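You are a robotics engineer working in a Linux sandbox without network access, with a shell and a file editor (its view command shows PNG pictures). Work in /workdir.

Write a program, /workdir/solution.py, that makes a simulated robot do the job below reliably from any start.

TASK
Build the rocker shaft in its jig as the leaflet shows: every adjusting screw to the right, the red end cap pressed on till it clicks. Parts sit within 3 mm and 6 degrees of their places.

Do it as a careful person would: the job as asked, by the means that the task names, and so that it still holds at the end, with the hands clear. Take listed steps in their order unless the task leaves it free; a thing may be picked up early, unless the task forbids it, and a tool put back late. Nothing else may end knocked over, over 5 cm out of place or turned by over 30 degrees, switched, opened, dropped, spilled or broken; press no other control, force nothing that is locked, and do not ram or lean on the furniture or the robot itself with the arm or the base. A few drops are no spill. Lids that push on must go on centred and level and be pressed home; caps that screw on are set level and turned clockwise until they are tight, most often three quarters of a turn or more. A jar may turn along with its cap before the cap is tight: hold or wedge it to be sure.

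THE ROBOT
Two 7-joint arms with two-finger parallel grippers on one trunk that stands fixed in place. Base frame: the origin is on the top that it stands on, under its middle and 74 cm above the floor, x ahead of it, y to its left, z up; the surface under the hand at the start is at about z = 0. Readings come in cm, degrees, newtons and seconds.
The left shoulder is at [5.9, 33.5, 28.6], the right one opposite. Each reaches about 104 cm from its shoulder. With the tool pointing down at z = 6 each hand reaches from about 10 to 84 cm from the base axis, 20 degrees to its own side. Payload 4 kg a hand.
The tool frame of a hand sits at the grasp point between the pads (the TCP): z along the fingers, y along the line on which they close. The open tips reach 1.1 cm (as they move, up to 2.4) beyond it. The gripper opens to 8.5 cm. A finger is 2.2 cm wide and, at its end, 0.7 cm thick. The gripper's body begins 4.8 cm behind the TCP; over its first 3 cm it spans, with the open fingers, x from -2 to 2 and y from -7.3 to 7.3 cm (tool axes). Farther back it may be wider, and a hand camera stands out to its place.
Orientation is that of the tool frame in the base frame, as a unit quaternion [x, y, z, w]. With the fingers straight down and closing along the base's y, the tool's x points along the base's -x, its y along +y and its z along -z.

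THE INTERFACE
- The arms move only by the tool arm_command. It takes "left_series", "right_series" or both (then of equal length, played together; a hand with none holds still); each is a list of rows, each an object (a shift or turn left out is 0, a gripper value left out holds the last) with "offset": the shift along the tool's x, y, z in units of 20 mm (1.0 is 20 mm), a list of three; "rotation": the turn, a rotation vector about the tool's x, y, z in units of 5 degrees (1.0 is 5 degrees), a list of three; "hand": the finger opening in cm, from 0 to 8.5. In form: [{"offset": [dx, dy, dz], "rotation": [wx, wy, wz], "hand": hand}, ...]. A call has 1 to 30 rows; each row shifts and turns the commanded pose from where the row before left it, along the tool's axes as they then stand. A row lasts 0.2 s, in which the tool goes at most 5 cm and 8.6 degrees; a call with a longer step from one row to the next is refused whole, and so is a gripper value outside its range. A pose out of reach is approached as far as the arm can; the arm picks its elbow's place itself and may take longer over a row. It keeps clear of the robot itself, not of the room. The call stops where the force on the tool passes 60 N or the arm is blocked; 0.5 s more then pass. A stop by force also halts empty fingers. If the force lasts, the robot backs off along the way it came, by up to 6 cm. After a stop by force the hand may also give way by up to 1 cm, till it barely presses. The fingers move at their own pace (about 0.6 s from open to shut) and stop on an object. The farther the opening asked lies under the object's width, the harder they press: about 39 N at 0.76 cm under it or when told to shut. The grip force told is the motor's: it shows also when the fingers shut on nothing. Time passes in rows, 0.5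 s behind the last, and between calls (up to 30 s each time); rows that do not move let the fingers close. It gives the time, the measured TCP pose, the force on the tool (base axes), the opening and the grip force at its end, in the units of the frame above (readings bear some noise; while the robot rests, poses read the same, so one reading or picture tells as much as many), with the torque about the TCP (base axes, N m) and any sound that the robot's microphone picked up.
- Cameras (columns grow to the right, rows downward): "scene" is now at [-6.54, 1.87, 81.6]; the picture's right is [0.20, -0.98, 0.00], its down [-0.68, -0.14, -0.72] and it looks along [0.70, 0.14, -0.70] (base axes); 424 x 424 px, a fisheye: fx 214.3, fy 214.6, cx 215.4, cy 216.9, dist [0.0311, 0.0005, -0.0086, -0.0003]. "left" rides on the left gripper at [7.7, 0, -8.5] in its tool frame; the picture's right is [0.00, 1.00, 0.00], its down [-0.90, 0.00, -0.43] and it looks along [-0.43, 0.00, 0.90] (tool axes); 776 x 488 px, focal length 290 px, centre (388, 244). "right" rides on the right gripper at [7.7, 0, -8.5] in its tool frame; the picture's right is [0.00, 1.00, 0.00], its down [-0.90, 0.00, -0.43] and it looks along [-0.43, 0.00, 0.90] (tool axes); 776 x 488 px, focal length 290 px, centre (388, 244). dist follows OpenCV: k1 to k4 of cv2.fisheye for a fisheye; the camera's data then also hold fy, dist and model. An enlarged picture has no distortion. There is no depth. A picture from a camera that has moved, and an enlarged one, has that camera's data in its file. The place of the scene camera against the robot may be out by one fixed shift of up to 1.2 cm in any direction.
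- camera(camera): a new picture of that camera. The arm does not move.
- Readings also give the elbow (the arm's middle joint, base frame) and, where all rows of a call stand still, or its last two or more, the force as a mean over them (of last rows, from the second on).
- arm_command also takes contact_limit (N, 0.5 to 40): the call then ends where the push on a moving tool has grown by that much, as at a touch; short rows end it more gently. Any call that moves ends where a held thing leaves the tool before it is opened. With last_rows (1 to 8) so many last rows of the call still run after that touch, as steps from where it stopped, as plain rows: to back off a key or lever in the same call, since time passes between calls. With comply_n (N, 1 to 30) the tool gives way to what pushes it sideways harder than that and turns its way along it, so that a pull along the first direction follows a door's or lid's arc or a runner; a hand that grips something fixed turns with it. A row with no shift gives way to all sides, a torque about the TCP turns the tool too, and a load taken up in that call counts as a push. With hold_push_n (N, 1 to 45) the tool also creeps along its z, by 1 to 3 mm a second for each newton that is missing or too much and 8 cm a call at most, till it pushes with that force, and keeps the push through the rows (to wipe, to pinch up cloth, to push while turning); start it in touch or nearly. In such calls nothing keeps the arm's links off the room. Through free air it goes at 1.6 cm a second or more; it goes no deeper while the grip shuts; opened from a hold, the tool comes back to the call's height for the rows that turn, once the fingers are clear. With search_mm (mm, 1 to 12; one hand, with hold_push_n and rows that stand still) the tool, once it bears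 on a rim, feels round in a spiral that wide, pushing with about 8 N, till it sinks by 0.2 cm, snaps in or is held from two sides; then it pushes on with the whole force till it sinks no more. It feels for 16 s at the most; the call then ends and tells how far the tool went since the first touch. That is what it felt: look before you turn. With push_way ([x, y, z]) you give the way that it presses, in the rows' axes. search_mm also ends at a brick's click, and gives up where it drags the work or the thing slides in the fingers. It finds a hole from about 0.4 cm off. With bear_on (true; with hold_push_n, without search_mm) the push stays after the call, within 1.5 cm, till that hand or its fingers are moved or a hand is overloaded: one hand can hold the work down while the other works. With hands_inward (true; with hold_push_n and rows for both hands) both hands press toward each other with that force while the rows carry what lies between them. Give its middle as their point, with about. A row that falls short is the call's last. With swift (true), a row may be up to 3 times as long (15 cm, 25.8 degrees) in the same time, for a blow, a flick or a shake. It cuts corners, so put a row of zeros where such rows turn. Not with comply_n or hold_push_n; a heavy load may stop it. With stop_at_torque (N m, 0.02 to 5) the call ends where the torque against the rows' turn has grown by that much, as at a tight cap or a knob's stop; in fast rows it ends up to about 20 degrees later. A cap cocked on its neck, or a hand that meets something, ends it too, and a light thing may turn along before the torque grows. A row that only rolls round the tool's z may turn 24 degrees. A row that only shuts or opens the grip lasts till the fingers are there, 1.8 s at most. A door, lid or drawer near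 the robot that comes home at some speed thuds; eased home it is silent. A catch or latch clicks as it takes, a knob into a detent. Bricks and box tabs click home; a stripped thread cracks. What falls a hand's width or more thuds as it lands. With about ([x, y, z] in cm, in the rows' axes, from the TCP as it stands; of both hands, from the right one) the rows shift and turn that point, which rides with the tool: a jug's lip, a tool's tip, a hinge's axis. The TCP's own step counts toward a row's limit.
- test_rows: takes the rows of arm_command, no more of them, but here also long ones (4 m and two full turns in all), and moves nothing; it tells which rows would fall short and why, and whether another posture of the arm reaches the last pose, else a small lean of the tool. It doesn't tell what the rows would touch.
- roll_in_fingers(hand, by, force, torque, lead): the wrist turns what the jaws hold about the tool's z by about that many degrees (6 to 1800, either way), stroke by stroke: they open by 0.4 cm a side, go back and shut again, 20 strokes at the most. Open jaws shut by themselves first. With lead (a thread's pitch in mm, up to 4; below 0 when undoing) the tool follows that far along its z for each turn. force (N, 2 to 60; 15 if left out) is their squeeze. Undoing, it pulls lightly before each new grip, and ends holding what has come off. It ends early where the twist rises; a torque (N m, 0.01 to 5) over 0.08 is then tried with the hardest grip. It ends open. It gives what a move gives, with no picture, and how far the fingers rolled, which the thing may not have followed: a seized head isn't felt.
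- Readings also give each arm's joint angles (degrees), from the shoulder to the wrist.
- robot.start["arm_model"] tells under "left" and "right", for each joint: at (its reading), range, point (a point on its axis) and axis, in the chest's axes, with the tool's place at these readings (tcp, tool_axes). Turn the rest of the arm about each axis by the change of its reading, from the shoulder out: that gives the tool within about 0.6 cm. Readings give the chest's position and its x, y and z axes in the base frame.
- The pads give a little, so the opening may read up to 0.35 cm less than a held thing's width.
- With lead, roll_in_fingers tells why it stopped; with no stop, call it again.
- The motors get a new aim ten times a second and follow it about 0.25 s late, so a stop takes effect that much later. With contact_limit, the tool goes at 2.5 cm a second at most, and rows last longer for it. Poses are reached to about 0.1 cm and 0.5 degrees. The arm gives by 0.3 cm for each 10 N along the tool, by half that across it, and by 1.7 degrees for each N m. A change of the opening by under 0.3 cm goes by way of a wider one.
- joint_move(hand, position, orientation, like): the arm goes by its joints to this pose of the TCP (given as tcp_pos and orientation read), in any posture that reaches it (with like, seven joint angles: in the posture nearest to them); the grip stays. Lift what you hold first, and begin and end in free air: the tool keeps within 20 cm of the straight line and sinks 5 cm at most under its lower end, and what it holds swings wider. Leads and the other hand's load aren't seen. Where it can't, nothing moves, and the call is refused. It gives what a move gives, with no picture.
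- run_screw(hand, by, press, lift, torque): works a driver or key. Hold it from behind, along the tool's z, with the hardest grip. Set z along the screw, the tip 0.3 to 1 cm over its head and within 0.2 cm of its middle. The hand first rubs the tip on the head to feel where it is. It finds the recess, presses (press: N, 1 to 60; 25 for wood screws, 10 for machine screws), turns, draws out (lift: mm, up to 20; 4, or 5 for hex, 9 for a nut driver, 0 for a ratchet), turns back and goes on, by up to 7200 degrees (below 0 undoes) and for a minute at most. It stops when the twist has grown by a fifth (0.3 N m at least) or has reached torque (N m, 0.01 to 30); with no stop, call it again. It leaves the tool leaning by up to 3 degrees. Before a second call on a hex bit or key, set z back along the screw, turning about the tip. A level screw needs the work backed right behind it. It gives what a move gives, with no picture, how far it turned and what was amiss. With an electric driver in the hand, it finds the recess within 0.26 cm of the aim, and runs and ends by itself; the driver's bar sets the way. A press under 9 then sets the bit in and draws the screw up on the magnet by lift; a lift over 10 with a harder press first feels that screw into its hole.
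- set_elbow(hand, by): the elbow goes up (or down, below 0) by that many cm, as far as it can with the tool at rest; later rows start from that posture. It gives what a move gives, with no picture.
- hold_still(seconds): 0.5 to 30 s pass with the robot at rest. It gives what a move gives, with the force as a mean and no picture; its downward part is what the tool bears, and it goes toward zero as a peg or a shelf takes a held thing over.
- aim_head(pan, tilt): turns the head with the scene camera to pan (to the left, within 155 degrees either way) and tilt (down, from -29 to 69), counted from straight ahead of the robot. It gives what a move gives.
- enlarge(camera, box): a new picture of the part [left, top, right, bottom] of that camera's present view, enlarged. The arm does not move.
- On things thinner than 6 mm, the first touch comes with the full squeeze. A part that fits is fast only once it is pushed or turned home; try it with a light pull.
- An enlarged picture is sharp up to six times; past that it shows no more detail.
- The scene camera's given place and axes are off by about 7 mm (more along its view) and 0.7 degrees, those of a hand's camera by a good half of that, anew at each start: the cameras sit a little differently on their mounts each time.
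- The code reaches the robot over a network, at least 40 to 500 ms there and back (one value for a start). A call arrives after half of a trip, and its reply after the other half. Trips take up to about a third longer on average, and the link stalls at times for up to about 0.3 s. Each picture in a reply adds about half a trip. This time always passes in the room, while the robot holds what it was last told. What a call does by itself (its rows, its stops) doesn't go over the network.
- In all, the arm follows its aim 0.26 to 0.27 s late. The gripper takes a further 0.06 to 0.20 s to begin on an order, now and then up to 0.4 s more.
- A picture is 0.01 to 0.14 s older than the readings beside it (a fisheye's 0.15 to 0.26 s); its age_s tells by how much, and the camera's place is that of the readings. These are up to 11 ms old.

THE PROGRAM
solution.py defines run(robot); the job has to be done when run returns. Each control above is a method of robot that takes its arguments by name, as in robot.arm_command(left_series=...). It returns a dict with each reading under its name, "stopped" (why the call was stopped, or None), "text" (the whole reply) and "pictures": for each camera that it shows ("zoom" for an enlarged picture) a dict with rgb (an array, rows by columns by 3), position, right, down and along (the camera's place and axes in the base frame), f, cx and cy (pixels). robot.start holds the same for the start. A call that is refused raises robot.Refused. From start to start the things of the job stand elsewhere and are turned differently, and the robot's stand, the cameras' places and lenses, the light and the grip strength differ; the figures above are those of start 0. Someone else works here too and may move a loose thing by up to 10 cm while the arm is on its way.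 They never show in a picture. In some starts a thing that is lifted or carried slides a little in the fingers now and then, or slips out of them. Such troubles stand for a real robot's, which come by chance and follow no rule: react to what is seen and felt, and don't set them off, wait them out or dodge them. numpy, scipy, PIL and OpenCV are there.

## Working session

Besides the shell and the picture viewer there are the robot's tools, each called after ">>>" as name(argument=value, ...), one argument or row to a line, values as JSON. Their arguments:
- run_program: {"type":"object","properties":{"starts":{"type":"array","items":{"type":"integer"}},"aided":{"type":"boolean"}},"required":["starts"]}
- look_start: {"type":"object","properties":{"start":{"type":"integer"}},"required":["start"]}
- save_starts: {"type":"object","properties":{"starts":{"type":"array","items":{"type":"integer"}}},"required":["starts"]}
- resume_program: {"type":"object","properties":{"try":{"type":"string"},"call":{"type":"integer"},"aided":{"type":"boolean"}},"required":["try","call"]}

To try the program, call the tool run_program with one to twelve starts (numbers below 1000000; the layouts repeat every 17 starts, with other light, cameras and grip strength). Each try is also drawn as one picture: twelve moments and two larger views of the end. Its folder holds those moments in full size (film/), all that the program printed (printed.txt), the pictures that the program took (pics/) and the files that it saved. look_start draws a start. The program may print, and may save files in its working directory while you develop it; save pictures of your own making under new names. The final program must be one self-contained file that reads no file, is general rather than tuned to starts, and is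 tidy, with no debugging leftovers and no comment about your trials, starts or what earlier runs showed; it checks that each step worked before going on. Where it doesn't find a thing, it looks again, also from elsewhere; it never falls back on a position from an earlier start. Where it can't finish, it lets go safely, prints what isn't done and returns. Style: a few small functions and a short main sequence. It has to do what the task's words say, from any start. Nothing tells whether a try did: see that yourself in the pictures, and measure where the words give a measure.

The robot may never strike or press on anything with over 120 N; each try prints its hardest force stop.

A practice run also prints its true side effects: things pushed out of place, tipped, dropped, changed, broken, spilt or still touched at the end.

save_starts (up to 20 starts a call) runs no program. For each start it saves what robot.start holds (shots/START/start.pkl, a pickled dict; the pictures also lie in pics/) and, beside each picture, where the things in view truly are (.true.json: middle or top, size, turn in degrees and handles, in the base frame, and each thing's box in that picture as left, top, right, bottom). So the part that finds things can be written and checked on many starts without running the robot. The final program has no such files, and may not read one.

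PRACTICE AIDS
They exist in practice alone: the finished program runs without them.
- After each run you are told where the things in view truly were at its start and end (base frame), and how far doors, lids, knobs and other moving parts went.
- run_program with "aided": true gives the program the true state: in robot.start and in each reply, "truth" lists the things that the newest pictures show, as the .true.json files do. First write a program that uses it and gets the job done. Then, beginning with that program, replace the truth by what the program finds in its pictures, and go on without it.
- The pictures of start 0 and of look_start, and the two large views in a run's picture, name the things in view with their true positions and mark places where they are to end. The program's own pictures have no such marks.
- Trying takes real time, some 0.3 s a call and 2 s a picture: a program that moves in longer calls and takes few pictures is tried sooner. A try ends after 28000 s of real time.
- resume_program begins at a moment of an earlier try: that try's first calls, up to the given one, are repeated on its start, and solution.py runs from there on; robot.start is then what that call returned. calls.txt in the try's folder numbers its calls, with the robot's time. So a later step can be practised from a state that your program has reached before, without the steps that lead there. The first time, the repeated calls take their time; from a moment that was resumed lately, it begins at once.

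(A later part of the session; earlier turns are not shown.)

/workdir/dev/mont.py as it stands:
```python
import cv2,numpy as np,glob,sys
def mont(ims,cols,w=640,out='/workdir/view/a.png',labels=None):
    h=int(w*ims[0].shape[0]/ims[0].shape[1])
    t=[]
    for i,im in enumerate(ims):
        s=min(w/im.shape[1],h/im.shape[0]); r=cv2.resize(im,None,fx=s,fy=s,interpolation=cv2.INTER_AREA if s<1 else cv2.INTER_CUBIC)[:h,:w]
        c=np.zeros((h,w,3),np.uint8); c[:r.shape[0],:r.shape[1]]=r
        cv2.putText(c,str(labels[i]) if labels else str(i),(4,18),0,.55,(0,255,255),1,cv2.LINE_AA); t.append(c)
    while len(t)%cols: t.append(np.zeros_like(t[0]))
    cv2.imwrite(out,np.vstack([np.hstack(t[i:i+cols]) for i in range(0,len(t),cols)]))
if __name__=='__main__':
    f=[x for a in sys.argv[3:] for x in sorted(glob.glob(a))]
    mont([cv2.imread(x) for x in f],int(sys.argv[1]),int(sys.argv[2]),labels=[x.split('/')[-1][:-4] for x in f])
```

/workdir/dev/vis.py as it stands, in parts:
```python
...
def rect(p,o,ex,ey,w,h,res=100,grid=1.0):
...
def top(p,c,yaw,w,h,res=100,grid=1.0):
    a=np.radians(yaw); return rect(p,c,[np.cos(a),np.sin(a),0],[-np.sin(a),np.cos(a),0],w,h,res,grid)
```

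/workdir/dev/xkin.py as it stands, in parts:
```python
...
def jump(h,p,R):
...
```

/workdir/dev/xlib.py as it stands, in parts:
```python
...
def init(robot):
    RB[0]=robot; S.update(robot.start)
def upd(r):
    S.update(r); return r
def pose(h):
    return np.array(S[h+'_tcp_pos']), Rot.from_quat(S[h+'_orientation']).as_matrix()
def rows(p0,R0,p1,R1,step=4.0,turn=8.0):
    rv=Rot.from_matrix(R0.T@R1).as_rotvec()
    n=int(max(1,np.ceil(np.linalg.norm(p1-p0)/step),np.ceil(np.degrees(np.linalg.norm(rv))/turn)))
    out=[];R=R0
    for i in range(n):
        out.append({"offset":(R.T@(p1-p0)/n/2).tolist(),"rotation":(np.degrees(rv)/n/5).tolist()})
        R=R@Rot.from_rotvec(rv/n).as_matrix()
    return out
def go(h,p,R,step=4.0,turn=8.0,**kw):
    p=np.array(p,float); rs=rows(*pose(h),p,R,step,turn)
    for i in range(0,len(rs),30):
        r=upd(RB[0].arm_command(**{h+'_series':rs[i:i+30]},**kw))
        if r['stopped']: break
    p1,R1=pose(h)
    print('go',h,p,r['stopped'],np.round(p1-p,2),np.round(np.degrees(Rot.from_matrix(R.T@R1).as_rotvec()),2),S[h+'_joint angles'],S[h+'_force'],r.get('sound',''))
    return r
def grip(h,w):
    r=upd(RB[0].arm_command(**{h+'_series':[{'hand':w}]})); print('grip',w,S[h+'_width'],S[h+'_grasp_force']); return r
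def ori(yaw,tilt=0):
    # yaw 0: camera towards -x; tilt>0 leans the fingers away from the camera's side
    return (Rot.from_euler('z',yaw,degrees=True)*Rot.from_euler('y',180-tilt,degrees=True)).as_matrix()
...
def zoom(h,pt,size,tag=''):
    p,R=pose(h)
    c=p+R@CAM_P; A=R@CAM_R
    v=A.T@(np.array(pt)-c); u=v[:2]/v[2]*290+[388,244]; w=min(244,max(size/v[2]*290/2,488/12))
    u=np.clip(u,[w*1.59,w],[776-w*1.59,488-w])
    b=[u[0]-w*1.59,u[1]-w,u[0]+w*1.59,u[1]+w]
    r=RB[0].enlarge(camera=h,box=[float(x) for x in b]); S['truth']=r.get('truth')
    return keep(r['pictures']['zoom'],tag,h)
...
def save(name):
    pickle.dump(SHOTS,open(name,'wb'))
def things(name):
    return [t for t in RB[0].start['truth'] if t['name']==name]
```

View /workdir/view/a.png

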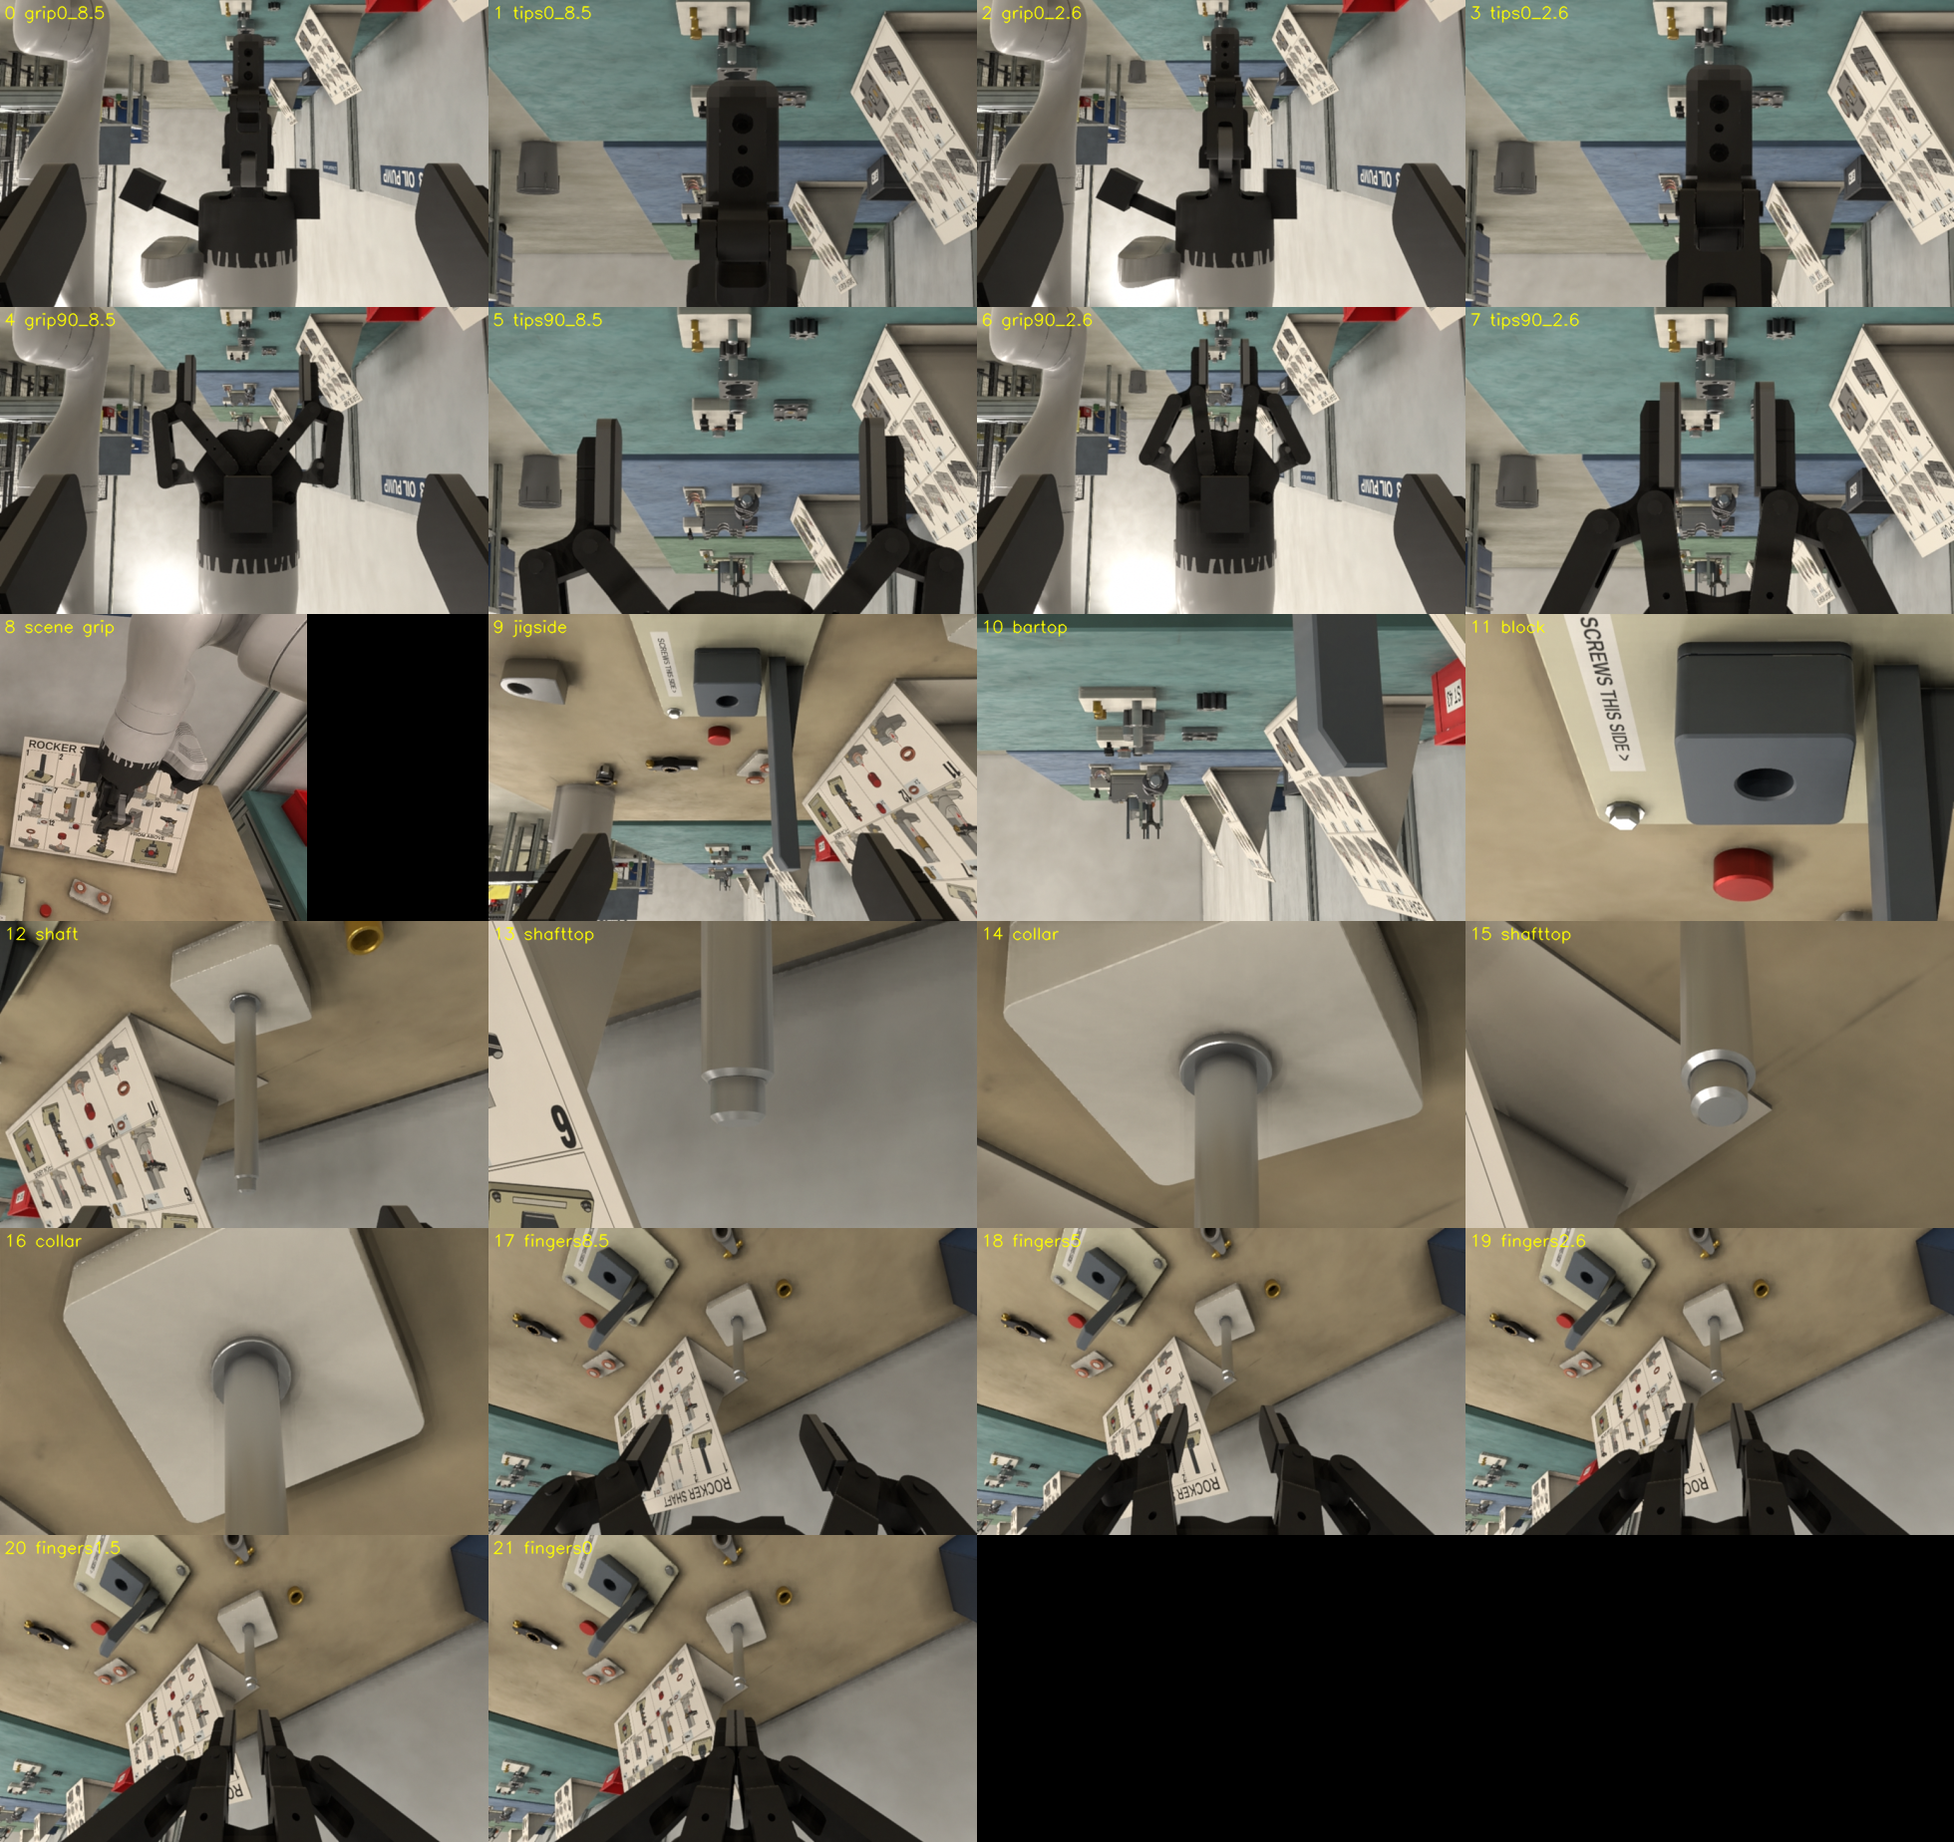

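```bash
cd /workdir; python3 - <<'EOF'
import sys; sys.path.insert(0,'dev')
from vis import *
D=pickle.load(open('runs/005_start0/x2.pkl','rb'))
def tool(p):
    S=p['S']; return np.array(S['right_tcp_pos']),Rot.from_quat(S['right_orientation']).as_matrix()
ims=[]
for i,ax in ((2,0),(6,1),(4,1)):
    t,R=tool(D[i]); ims.append(rect(D[i],t-7*R[:,2],R[:,ax],-R[:,2],24,22,28))
cv2.imwrite('view/a.png',np.hstack(ims))
ims=[]
for i,ax in ((3,0),(7,1),(5,1)):
    t,R=tool(D[i]); ims.append(rect(D[i],t,R[:,ax],-R[:,2],10,8,67))
a=cv2.imread('view/a.png'); b=np.hstack(ims); w=min(a.shape[1],b.shape[1])
ims=[]
for i,c,w_,h_,res in ((12,[49.6,12.1,9],8,20,32),(13,[49.6,12.1,17],4,4,160),(14,[49.6,12.1,3],4,4,160)):
    d=np.array(c)-D[i]['position']; e=np.array([d[1],-d[0],0]); e/=np.linalg.norm(e)
    ims.append(rect(D[i],c,e,[0,0,1],w_,h_,res)[:640])
ims.append(rect(D[9],[30,5,9],[1,0,0],[0,0,1],14,20,32)[:640])
c=np.hstack(ims); c=cv2.copyMakeBorder(c,0,0,0,max(0,w-c.shape[1]),0)
cv2.imwrite('view/a.png',np.vstack([a[:,:w],b[:,:w],c[:,:w]]))
EOF
```

```text
(no output)
```

View /workdir/view/a.png

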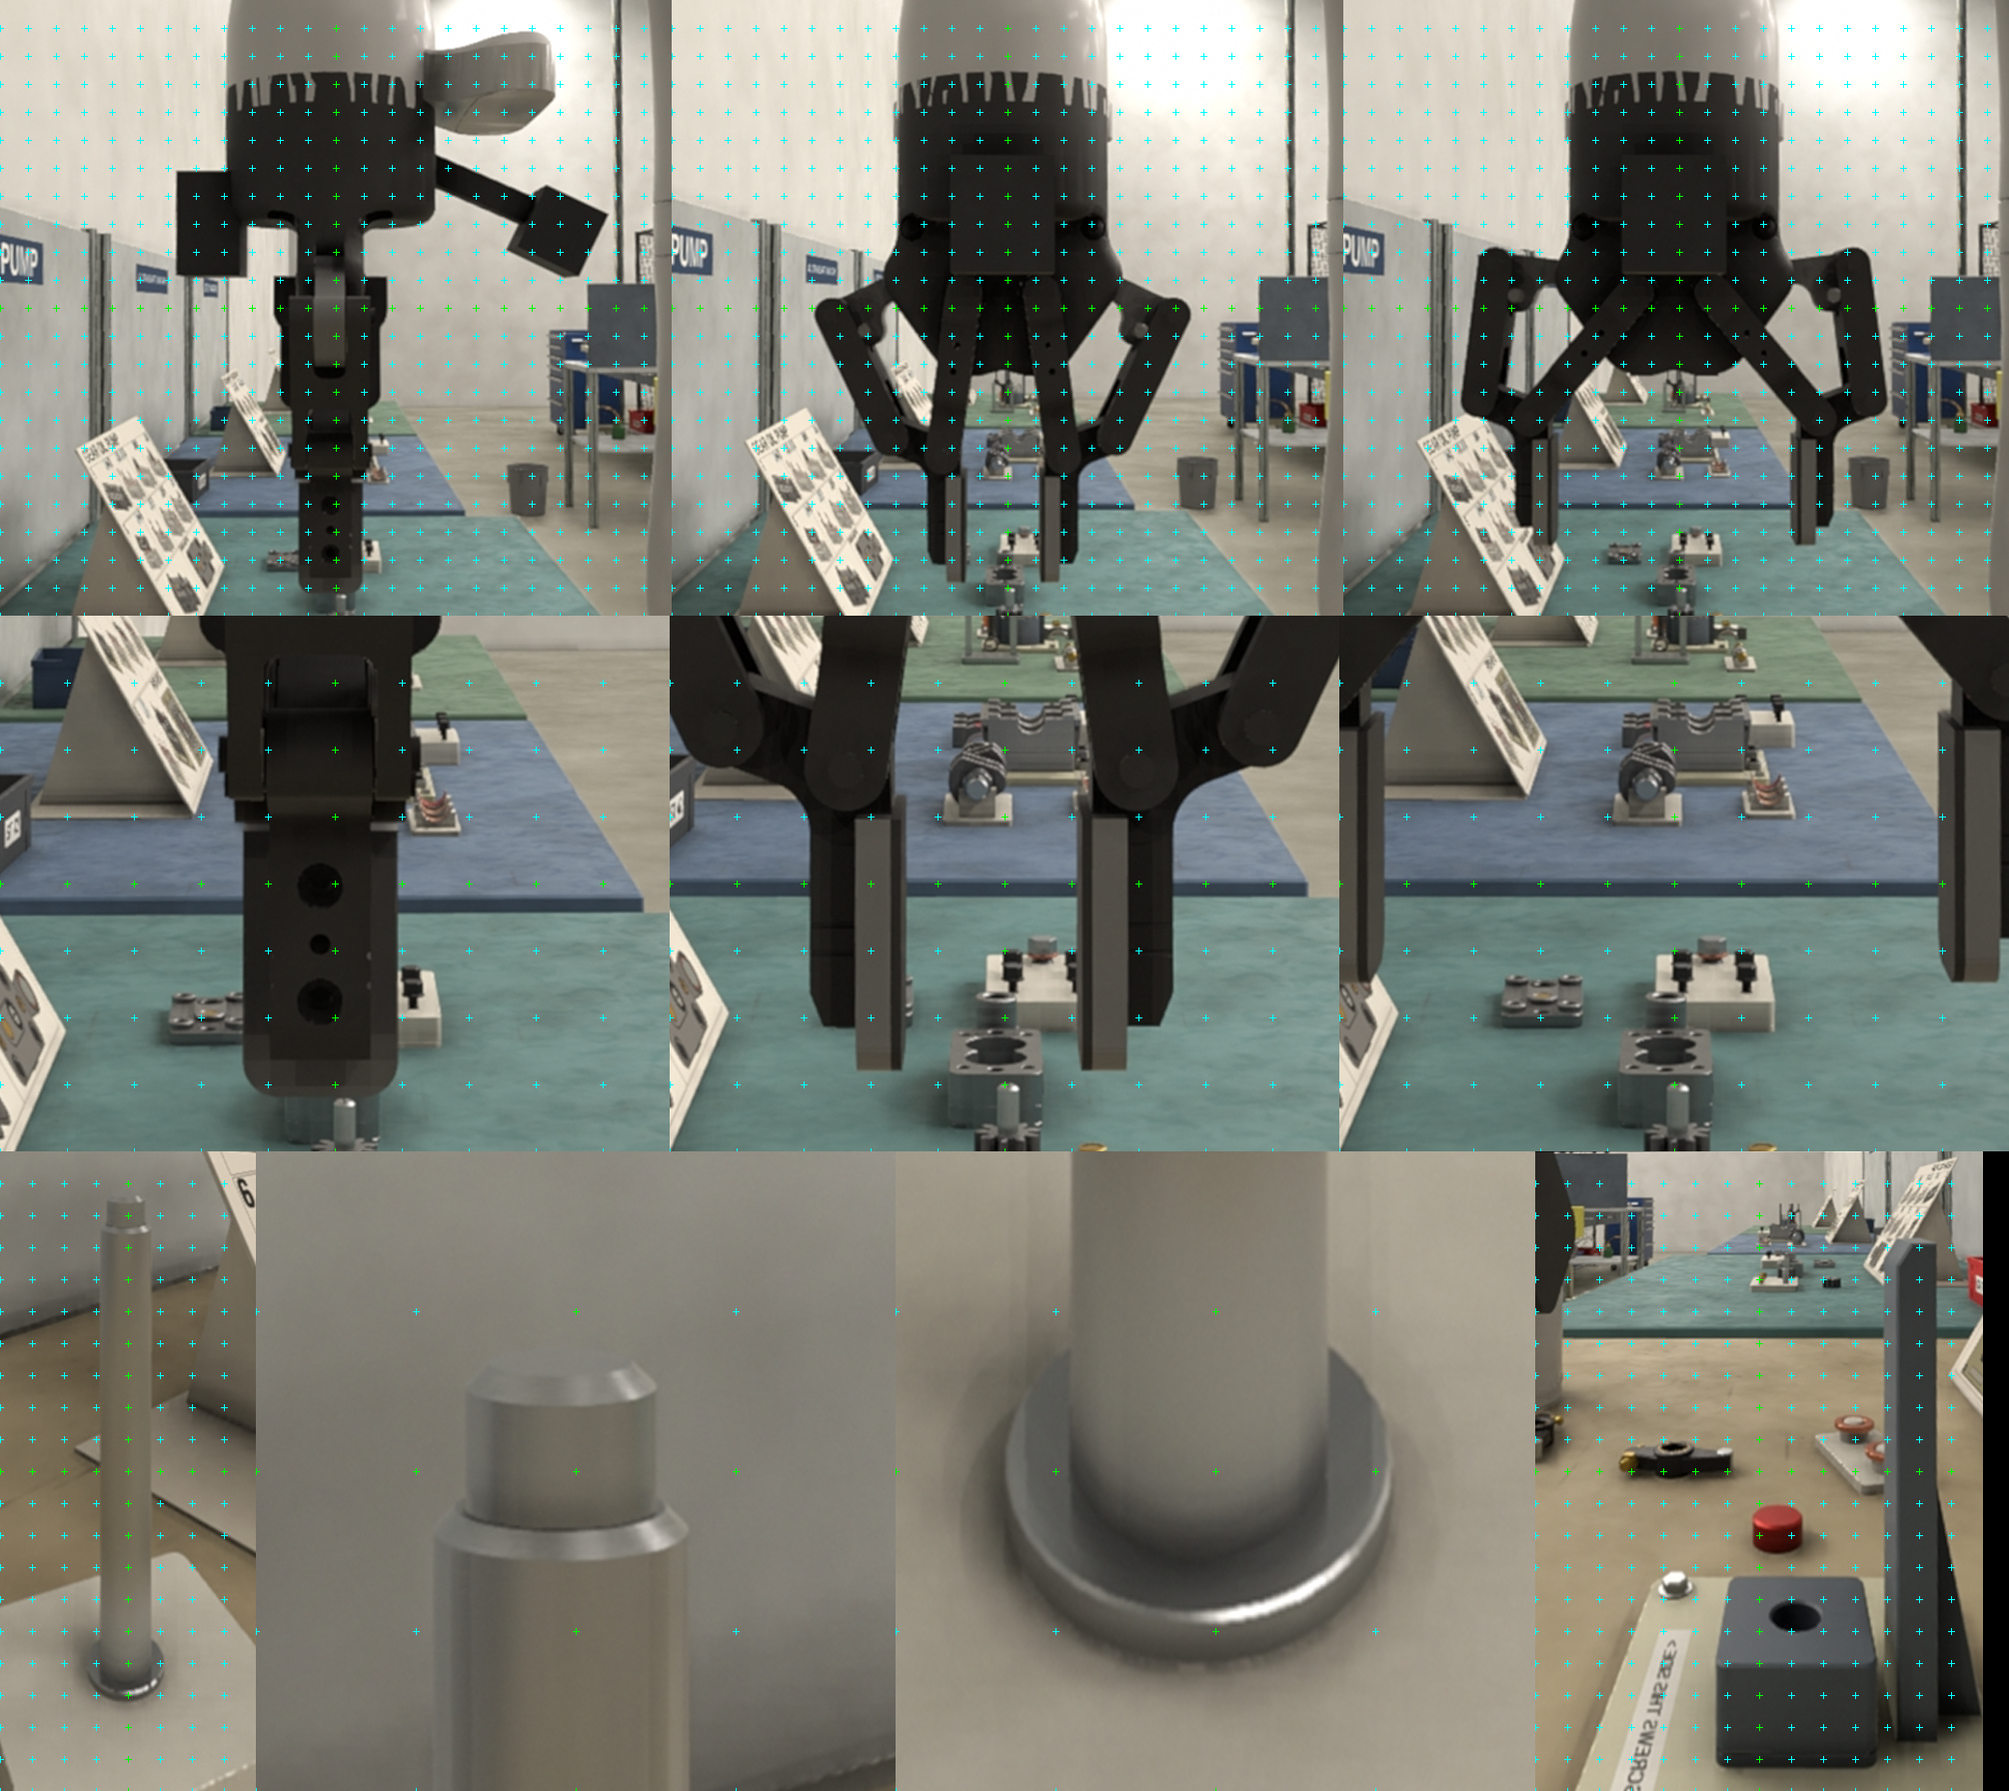

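```bash
cd /workdir; cat > dev/ba.py <<'EOF'
# feature-based hand-eye check on saved pictures
import sys; sys.path.insert(0,'/workdir/dev')
from vis import *
from scipy.optimize import least_squares
def corr(p,c):
    q=dict(p); A=np.array([p['right'],p['down'],p['along']]).T
    q['position']=p['position']+A@c[:3]; B=A@Rot.from_rotvec(c[3:6]).as_matrix(); q['right'],q['down'],q['along']=B.T
    if len(c)>6: q['f']=p['f']*(1+c[6])
    return q
def rays(p,uv):
    d=np.c_[(uv-[p['cx'],p['cy']])/p['f'],np.ones(len(uv))]@np.array([p['right'],p['down'],p['along']]); return d/np.linalg.norm(d,axis=1)[:,None]
def calib(D,n=6):
    sift=cv2.SIFT_create(contrastThreshold=.02); F=[sift.detectAndCompute(cv2.cvtColor(p['rgb'],cv2.COLOR_RGB2GRAY),None) for p in D]; M=[]
    for i in range(len(D)):
        for j in range(i):
            if np.linalg.norm(D[i]['position']-D[j]['position'])<4 or F[i][1] is None or F[j][1] is None or len(F[j][0])<3: continue
            m=[a for a,b in cv2.BFMatcher().knnMatch(F[i][1],F[j][1],k=2) if a.distance<.7*b.distance]
            if len(m)>=4: M.append((i,j,np.array([F[i][0][a.queryIdx].pt for a in m]),np.array([F[j][0][a.trainIdx].pt for a in m])))
    def res(c):
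        out=[]; Q=[corr(p,c) for p in D]
        for i,j,u,v in M:
            a,b=rays(Q[i],u),rays(Q[j],v); nn=np.cross(a,b); out.append(nn@(Q[i]['position']-Q[j]['position'])/np.linalg.norm(nn,axis=1))
        return np.concatenate(out)
    c=np.zeros(n)
    for s in (.3,.1,.03): c=least_squares(res,c,loss='cauchy',f_scale=s).x
    r=res(c); print(len(r),'matches; median |gap| before',np.median(abs(res(c*0))),'after',np.median(abs(r)),c[:3],np.degrees(c[3:6]),c[6:])
    return c
if __name__=='__main__':
    D=pickle.load(open('runs/004_start0/x1.pkl','rb'))+pickle.load(open('runs/005_start0/x2.pkl','rb'))[9:18]
    L=[p for p in D if p['hand']=='left']
    c=calib(L); calib(L,7); pickle.dump(c,open('dev/c0left.pkl','wb'))
    Q=[corr(p,c) for p in D]
    ims=[top(Q[1],[31,3.5,.8],-90,20,16,45),top(Q[1],[31,3.5,3.9],-90,10,8,90),top(Q[4],[31,3.5,3.9],-90,10,8,90),top(Q[3],[31,3.5,.8],-90,20,16,45)]
    mont(ims,2,900)
EOF
python3 dev/ba.py
```

```text
5497 matches; median |gap| before 2.9529056517253522 after 2.891390073397615 [-0.145 -0.167  0.057] [-0.546 -0.129  0.068] []
5497 matches; median |gap| before 2.9529056517253522 after 2.8937105943129344 [-0.144 -0.162  0.016] [-0.541 -0.131  0.067] [0.001]
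```

View /workdir/view/a.png

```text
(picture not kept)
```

```bash
cd /workdir; cat > dev/x3.py <<'EOF'
J=np.array([30.95,3.97,0]); JY=-90
def rz(a): return Rot.from_euler('z',a,degrees=True).as_matrix()
def T(name,near):
    r=RB[0].camera(camera='scene')
    c=[t for t in r['truth'] if t['name']==name]
    t=min(c,key=lambda t:np.linalg.norm(np.array(t['centre'])[:2]-near[:2])) if c else None
    print('TRUTH',t); return t
def say(r): print([l for l in r['text'].split('\n') if not any(k in l for k in('joint','elbow','chest','head','orientation','moment'))])
def fine(h,p,R):
    go(h,p,R)
    if np.linalg.norm(pose(h)[0]-p)>.06: go(h,p,R)
def run(robot):
    init(robot)
    go('right',[30,-28,38],ori(0))
    # shaft
    h='left'; P=np.array([49.6,12.1,0]); R=ori(0)
    go(h,P+[0,0,26],R); grip(h,4); fine(h,P+[0,0,15.5],R); grip(h,0); zoom(h,P+[0,0,8],20,'shaftheld')
    go(h,P+[0,0,33],R); go(h,J+[0,0,33]+[-3,0,0],R); go(h,J+[-3,0,20],R); fine(h,J+[0,0,20],R); zoom(h,J+[0,0,5],8,'spigot'); T('rocker shaft',J)
    say(go(h,J+[0,0,15.5],R,step=.4,contact_limit=8)); T('rocker shaft',J)
    grip(h,4); go(h,J+[0,0,30],R); T('rocker shaft',J)
    jobs=[('thrust washer',[36.8,-16.6],'left',0,2.7,1.5),('inlet rocker',[38.6,19.3],'left',(.5,.1),2.6,.2),('rocker pedestal',[34.6,28.9],'left',(0,-.8),3.8,.2),
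          ('exhaust rocker',[23.4,-17.8],'right',(.25,.1),2.6,.2),('spacer tube',[51.5,21],'left',0,2.2,.4),('inlet rocker',[20.8,23.2],'right',(.5,.1),2.6,.2),
          ('rocker pedestal',[15.1,2.6],'right',(0,-.8),3.8,.2),('exhaust rocker',[12.3,-22.7],'left',(.25,.1),2.6,.2),('thrust washer',[35.2,-21.9],'left',0,2.7,1.5),('end cap',[30.1,-8.8],'left',0,2.6,.4)]
    last='left'
    for name,near,h,off,w,ztip in jobs[:5]:
        t=min(things(name),key=lambda t:np.linalg.norm(np.array(t['centre'][:2])-near)); print('=====',name)
        if h!=last: jump(last,[32,32*(1 if last=='left' else -1),38],ori(180))
        last=h
        P=np.array(t['centre']); P[2]=0; py=t['yaw']; g=np.zeros(3); ty=0
        if off: P=P+rz(py)@[off[0],off[1],0]; ty=0 if 'pedestal' not in name else 90
        else: py=JY; ty=90
        if 'pedestal' in name: g=np.array([0,2.3,0])
        if 'exhaust' in name: ty=180
        G=P+rz(py)@g; R=ori(py+ty); z=ztip+2.4
        if not jump(h,G+[0,0,33],R): break
        grip(h,w+1.5); go(h,G+[0,0,8],R); fine(h,G+[0,0,z+3],R); zoom(h,P+[0,0,1],10,'pre '+name); fine(h,G+[0,0,z],R); grip(h,0)
        go(h,G+[0,0,30],R); zoom(h,pose(h)[0]-[0,0,2],10,'held '+name)
        R=ori(JY+ty); G=J+rz(JY)@g
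        if not jump(h,G+[0,0,30],R): break
        fine(h,G+[0,0,22.3],R); zoom(h,J+[0,0,19],10,'above '+name); T(name,J)
        say(go(h,G+[0,0,14.6],R,step=.4,contact_limit=8)); T(name,J)
        say(grip(h,w+.5)); say(upd(robot.hold_still(seconds=.5))); T(name,J); go(h,G+[0,0,30],R); zoom(h,J+[0,0,9],18,'after '+name); T('rocker shaft',J)
    save('x3.pkl')
EOF
cat dev/xlib.py dev/xkin.py dev/x3.py > solution.py
```

```text
(no output)
```

>>> run_program(
  starts=[0],
  aided=true,
)

```text
start 0: the program ran to its end; ended at 26 s after 20 calls; force stops 0; side effects: none; picture: runs/006_start0/film.png
truly, at the start (base frame, cm): rocker shaft middle [49.6, 12.1, 9.1], turned -109.0 degrees; thrust washer middle [36.8, -16.6, 1.8], turned -107.0 degrees; inlet rocker middle [20.8, 23.2, 0.8], turned -66.0 degrees; rocker pedestal middle [34.6, 28.9, 1.0], turned -77.0 degrees; exhaust rocker middle [23.4, -17.8, 0.8], turned -171.0 degrees; spacer tube middle [51.5, 21.0, 1.1], turned -46.0 degrees; inlet rocker middle [38.6, 19.3, 0.8], turned -9.0 degrees; rocker pedestal middle [15.1, 2.6, 1.0], turned -104.0 degrees; exhaust rocker middle [12.3, -22.7, 0.8], turned -101.0 degrees; thrust washer middle [35.2, -21.9, 1.8], turned -107.0 degrees; end cap middle [30.1, -8.8, 0.7], turned -115.0 degrees; shaft holder middle [49.6, 12.1, 1.5], turned -109.0 degrees; leaflet middle [55.4, -19.6, 13.3], turned -89.0 degrees; washer holder middle [36.0, -19.3, 1.1], turned -107.0 degrees
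truly, at the end (base frame, cm): rocker shaft middle [31.0, 4.0, 10.1], turned -109.0 degrees; thrust washer middle [36.8, -16.6, 1.8], turned -107.0 degrees; inlet rocker middle [20.8, 23.2, 0.8], turned -66.0 degrees; rocker pedestal middle [34.6, 28.9, 1.0], turned -77.0 degrees; exhaust rocker middle [23.4, -17.8, 0.8], turned -171.0 degrees; spacer tube middle [51.5, 21.0, 1.1], turned -46.0 degrees; inlet rocker middle [38.6, 19.3, 0.8], turned -9.0 degrees; rocker pedestal middle [15.1, 2.6, 1.0], turned -104.0 degrees; exhaust rocker middle [12.3, -22.7, 0.8], turned -101.0 degrees; thrust washer middle [35.2, -21.9, 1.8], turned -107.0 degrees; end cap middle [30.1, -8.8, 0.7], turned -115.0 degrees; shaft holder middle [49.6, 12.0, 1.5], turned -109.0 degrees; washer holder middle [36.0, -19.3, 1.1], turned -107.0 degrees; leaflet middle [55.4, -19.6, 13.3], turned -89.0 degrees
0, -9.7, -7.5, 101.6, -1.4, 88.0, 170.6] [-0.2, 0.3, 0.8] 
go left [49.6 12.1 26. ] None [ 0.    0.33 -0.06] [-0.11  0.23  0.  ] [1.0, 31.3, -40.1, 80.8, 20.2, 75.3, 137.8] [-0.6, -0.6, -0.2] 
grip 4 4.02 0.1
go left [49.6 12.1 15.5] None [ 0.23 -0.1   0.04] [-0.11  0.11  0.  ] [2.9, 38.0, -37.0, 90.5, 25.3, 60.2, 133.1] [-0.6, 0.6, 0.8] 
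go left [49.6 12.1 15.5] None [-0.05 -0.13  0.07] [0. 0. 0.] [2.9, 37.7, -37.1, 91.1, 25.3, 59.8, 132.8] [-1.0, -0.4, 0.2] 
grip 0 1.62 38.9
go left [49.6 12.1 33. ] None [-0.06 -0.05 -0.01] [0. 0. 0.] [2.0, 29.2, -41.5, 70.7, 18.9, 86.8, 139.2] [0.2, 0.6, -2.1] 
go left [27.95  3.97 33.  ] None [ 0.04  0.05 -0.11] [0. 0. 0.] [12.9, 12.5, -48.9, 93.0, 9.5, 78.9, 117.0] [0.5, -1.0, -2.2] 
go left [27.95  3.97 20.  ] None [-0.11 -0.18  0.02] [0. 0. 0.] [18.2, 21.1, -45.6, 109.4, 17.9, 56.8, 108.1] [-0.4, 0.1, -2.1] 
go left [30.95  3.97 20.  ] None [-0.25 -0.06  0.01] [0. 0. 0.] [16.4, 23.2, -44.7, 106.5, 19.0, 58.1, 111.0] [0.0, 1.0, -1.5] 
go left [30.95  3.97 20.  ] None [ 0.13  0.02 -0.04] [-0.    0.   -0.11] [16.1, 23.5, -44.5, 106.2, 19.2, 58.1, 111.4] [-0.3, 0.6, -1.9] 
TRUTH {'name': 'rocker shaft', 'centre': [31.1, 4.0, 13.5], 'size': [2.4, 2.4, 17.2], 'yaw': -109.0, 'tilt': 0, 'foot_top_z': [4.9, 22.1]}
go left [30.95  3.97 15.5 ] stopped in row 12 (left hand): the force on the tool changed by as much as was asked; the commanded pose now lies on the row's line, as far along as the tool got [ 0.12 -0.03  1.08] [ 0.11 -0.11 -0.  ] [18.0, 26.4, -42.6, 109.5, 22.4, 52.5, 108.4] [0.5, 0.2, -2.6] 
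['time_s: 21.7', 'left_tcp_pos: [31.07, 3.94, 16.58]', 'left_force: [0.5, 0.2, -2.6]', 'left_width: 1.62', 'left_grasp_force: 38.7', 'right_tcp_pos: [29.71, -27.98, 38.02]', 'right_force: [-0.2, 0.5, -0.1]', 'right_width: 8.52', 'right_grasp_force: 0.1', "stopped in row 12 (left hand): the force on the tool changed by as much as was asked; the commanded pose now lies on the row's line, as far along as the tool got"]
TRUTH {'name': 'rocker shaft', 'centre': [31.1, 4.0, 10.1], 'size': [2.4, 2.4, 17.2], 'yaw': -109.0, 'tilt': 1, 'foot_top_z': [1.5, 18.7]}
grip 4 4.02 0.1
go left [30.95  3.97 30.  ] None [-0.04 -0.05  0.1 ] [ 0.11 -0.11 -0.  ] [12.2, 16.6, -48.4, 94.1, 12.9, 74.9, 117.2] [0.0, 0.2, -1.0] 
TRUTH {'name': 'rocker shaft', 'centre': [31.0, 4.0, 10.1], 'size': [2.4, 2.4, 17.2], 'yaw': -109.0, 'tilt': 0, 'foot_top_z': [1.5, 18.7]}
===== thrust washer
refused left [ 36.8 -16.6  33. ] it found no way there; nothing moved
```

```bash
cd /workdir; cat > dev/x4.py <<'EOF'
def run(robot):
    init(robot); h='left'
    jump('right',[30,-40,38],ori(150)); jump(h,[32,12,30],ori(150))
    p,R=pose(h); cmd=p.copy()
    def step(d,extra=0,stepsize=4.0,**kw):
        nonlocal cmd
        d=np.array(d,float); rs=rows(cmd,R,cmd+d,R,stepsize)+[{}]*extra; cmd=cmd+d; t=S['time_s']; w=time.time()
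        r=upd(robot.arm_command(**{h+'_series':rs},**kw)); print(d,extra,'err',pose(h)[0]-cmd,np.degrees(Rot.from_matrix(R.T@pose(h)[1]).as_rotvec()).round(2),round(S['time_s']-t,2),round(time.time()-w,2),S[h+'_elbow'])
    def hold(s):
        upd(robot.hold_still(seconds=s)); print('   hold',s,'err',pose(h)[0]-cmd,S[h+'_elbow'])
    hold(1)
    for d in ([8,0,0],[0,8,0],[0,0,-4],[-8,0,0],[0,-8,0],[0,0,4]):
        step(d); hold(.5); hold(1)
    for d in ([8,0,0],[0,8,0],[0,0,-4],[-8,0,0],[0,-8,0],[0,0,4]):
        step(d,3)
    for d in ([4,0,0],[0,4,0],[0,0,-4],[-4,0,0],[0,-4,0],[0,0,4]):
        step(d,0,.5)
    for i in range(4): step([.1,0,0])
    for i in range(4): step([-.1,0,0])
    for i in range(4): step([0,.05,0])
    for i in range(4): step([0,0,0])
    for i in range(6): step([0,0,-1],0,.3)
EOF
cat dev/xlib.py dev/xkin.py dev/x4.py > solution.py
```

```text
(no output)
```

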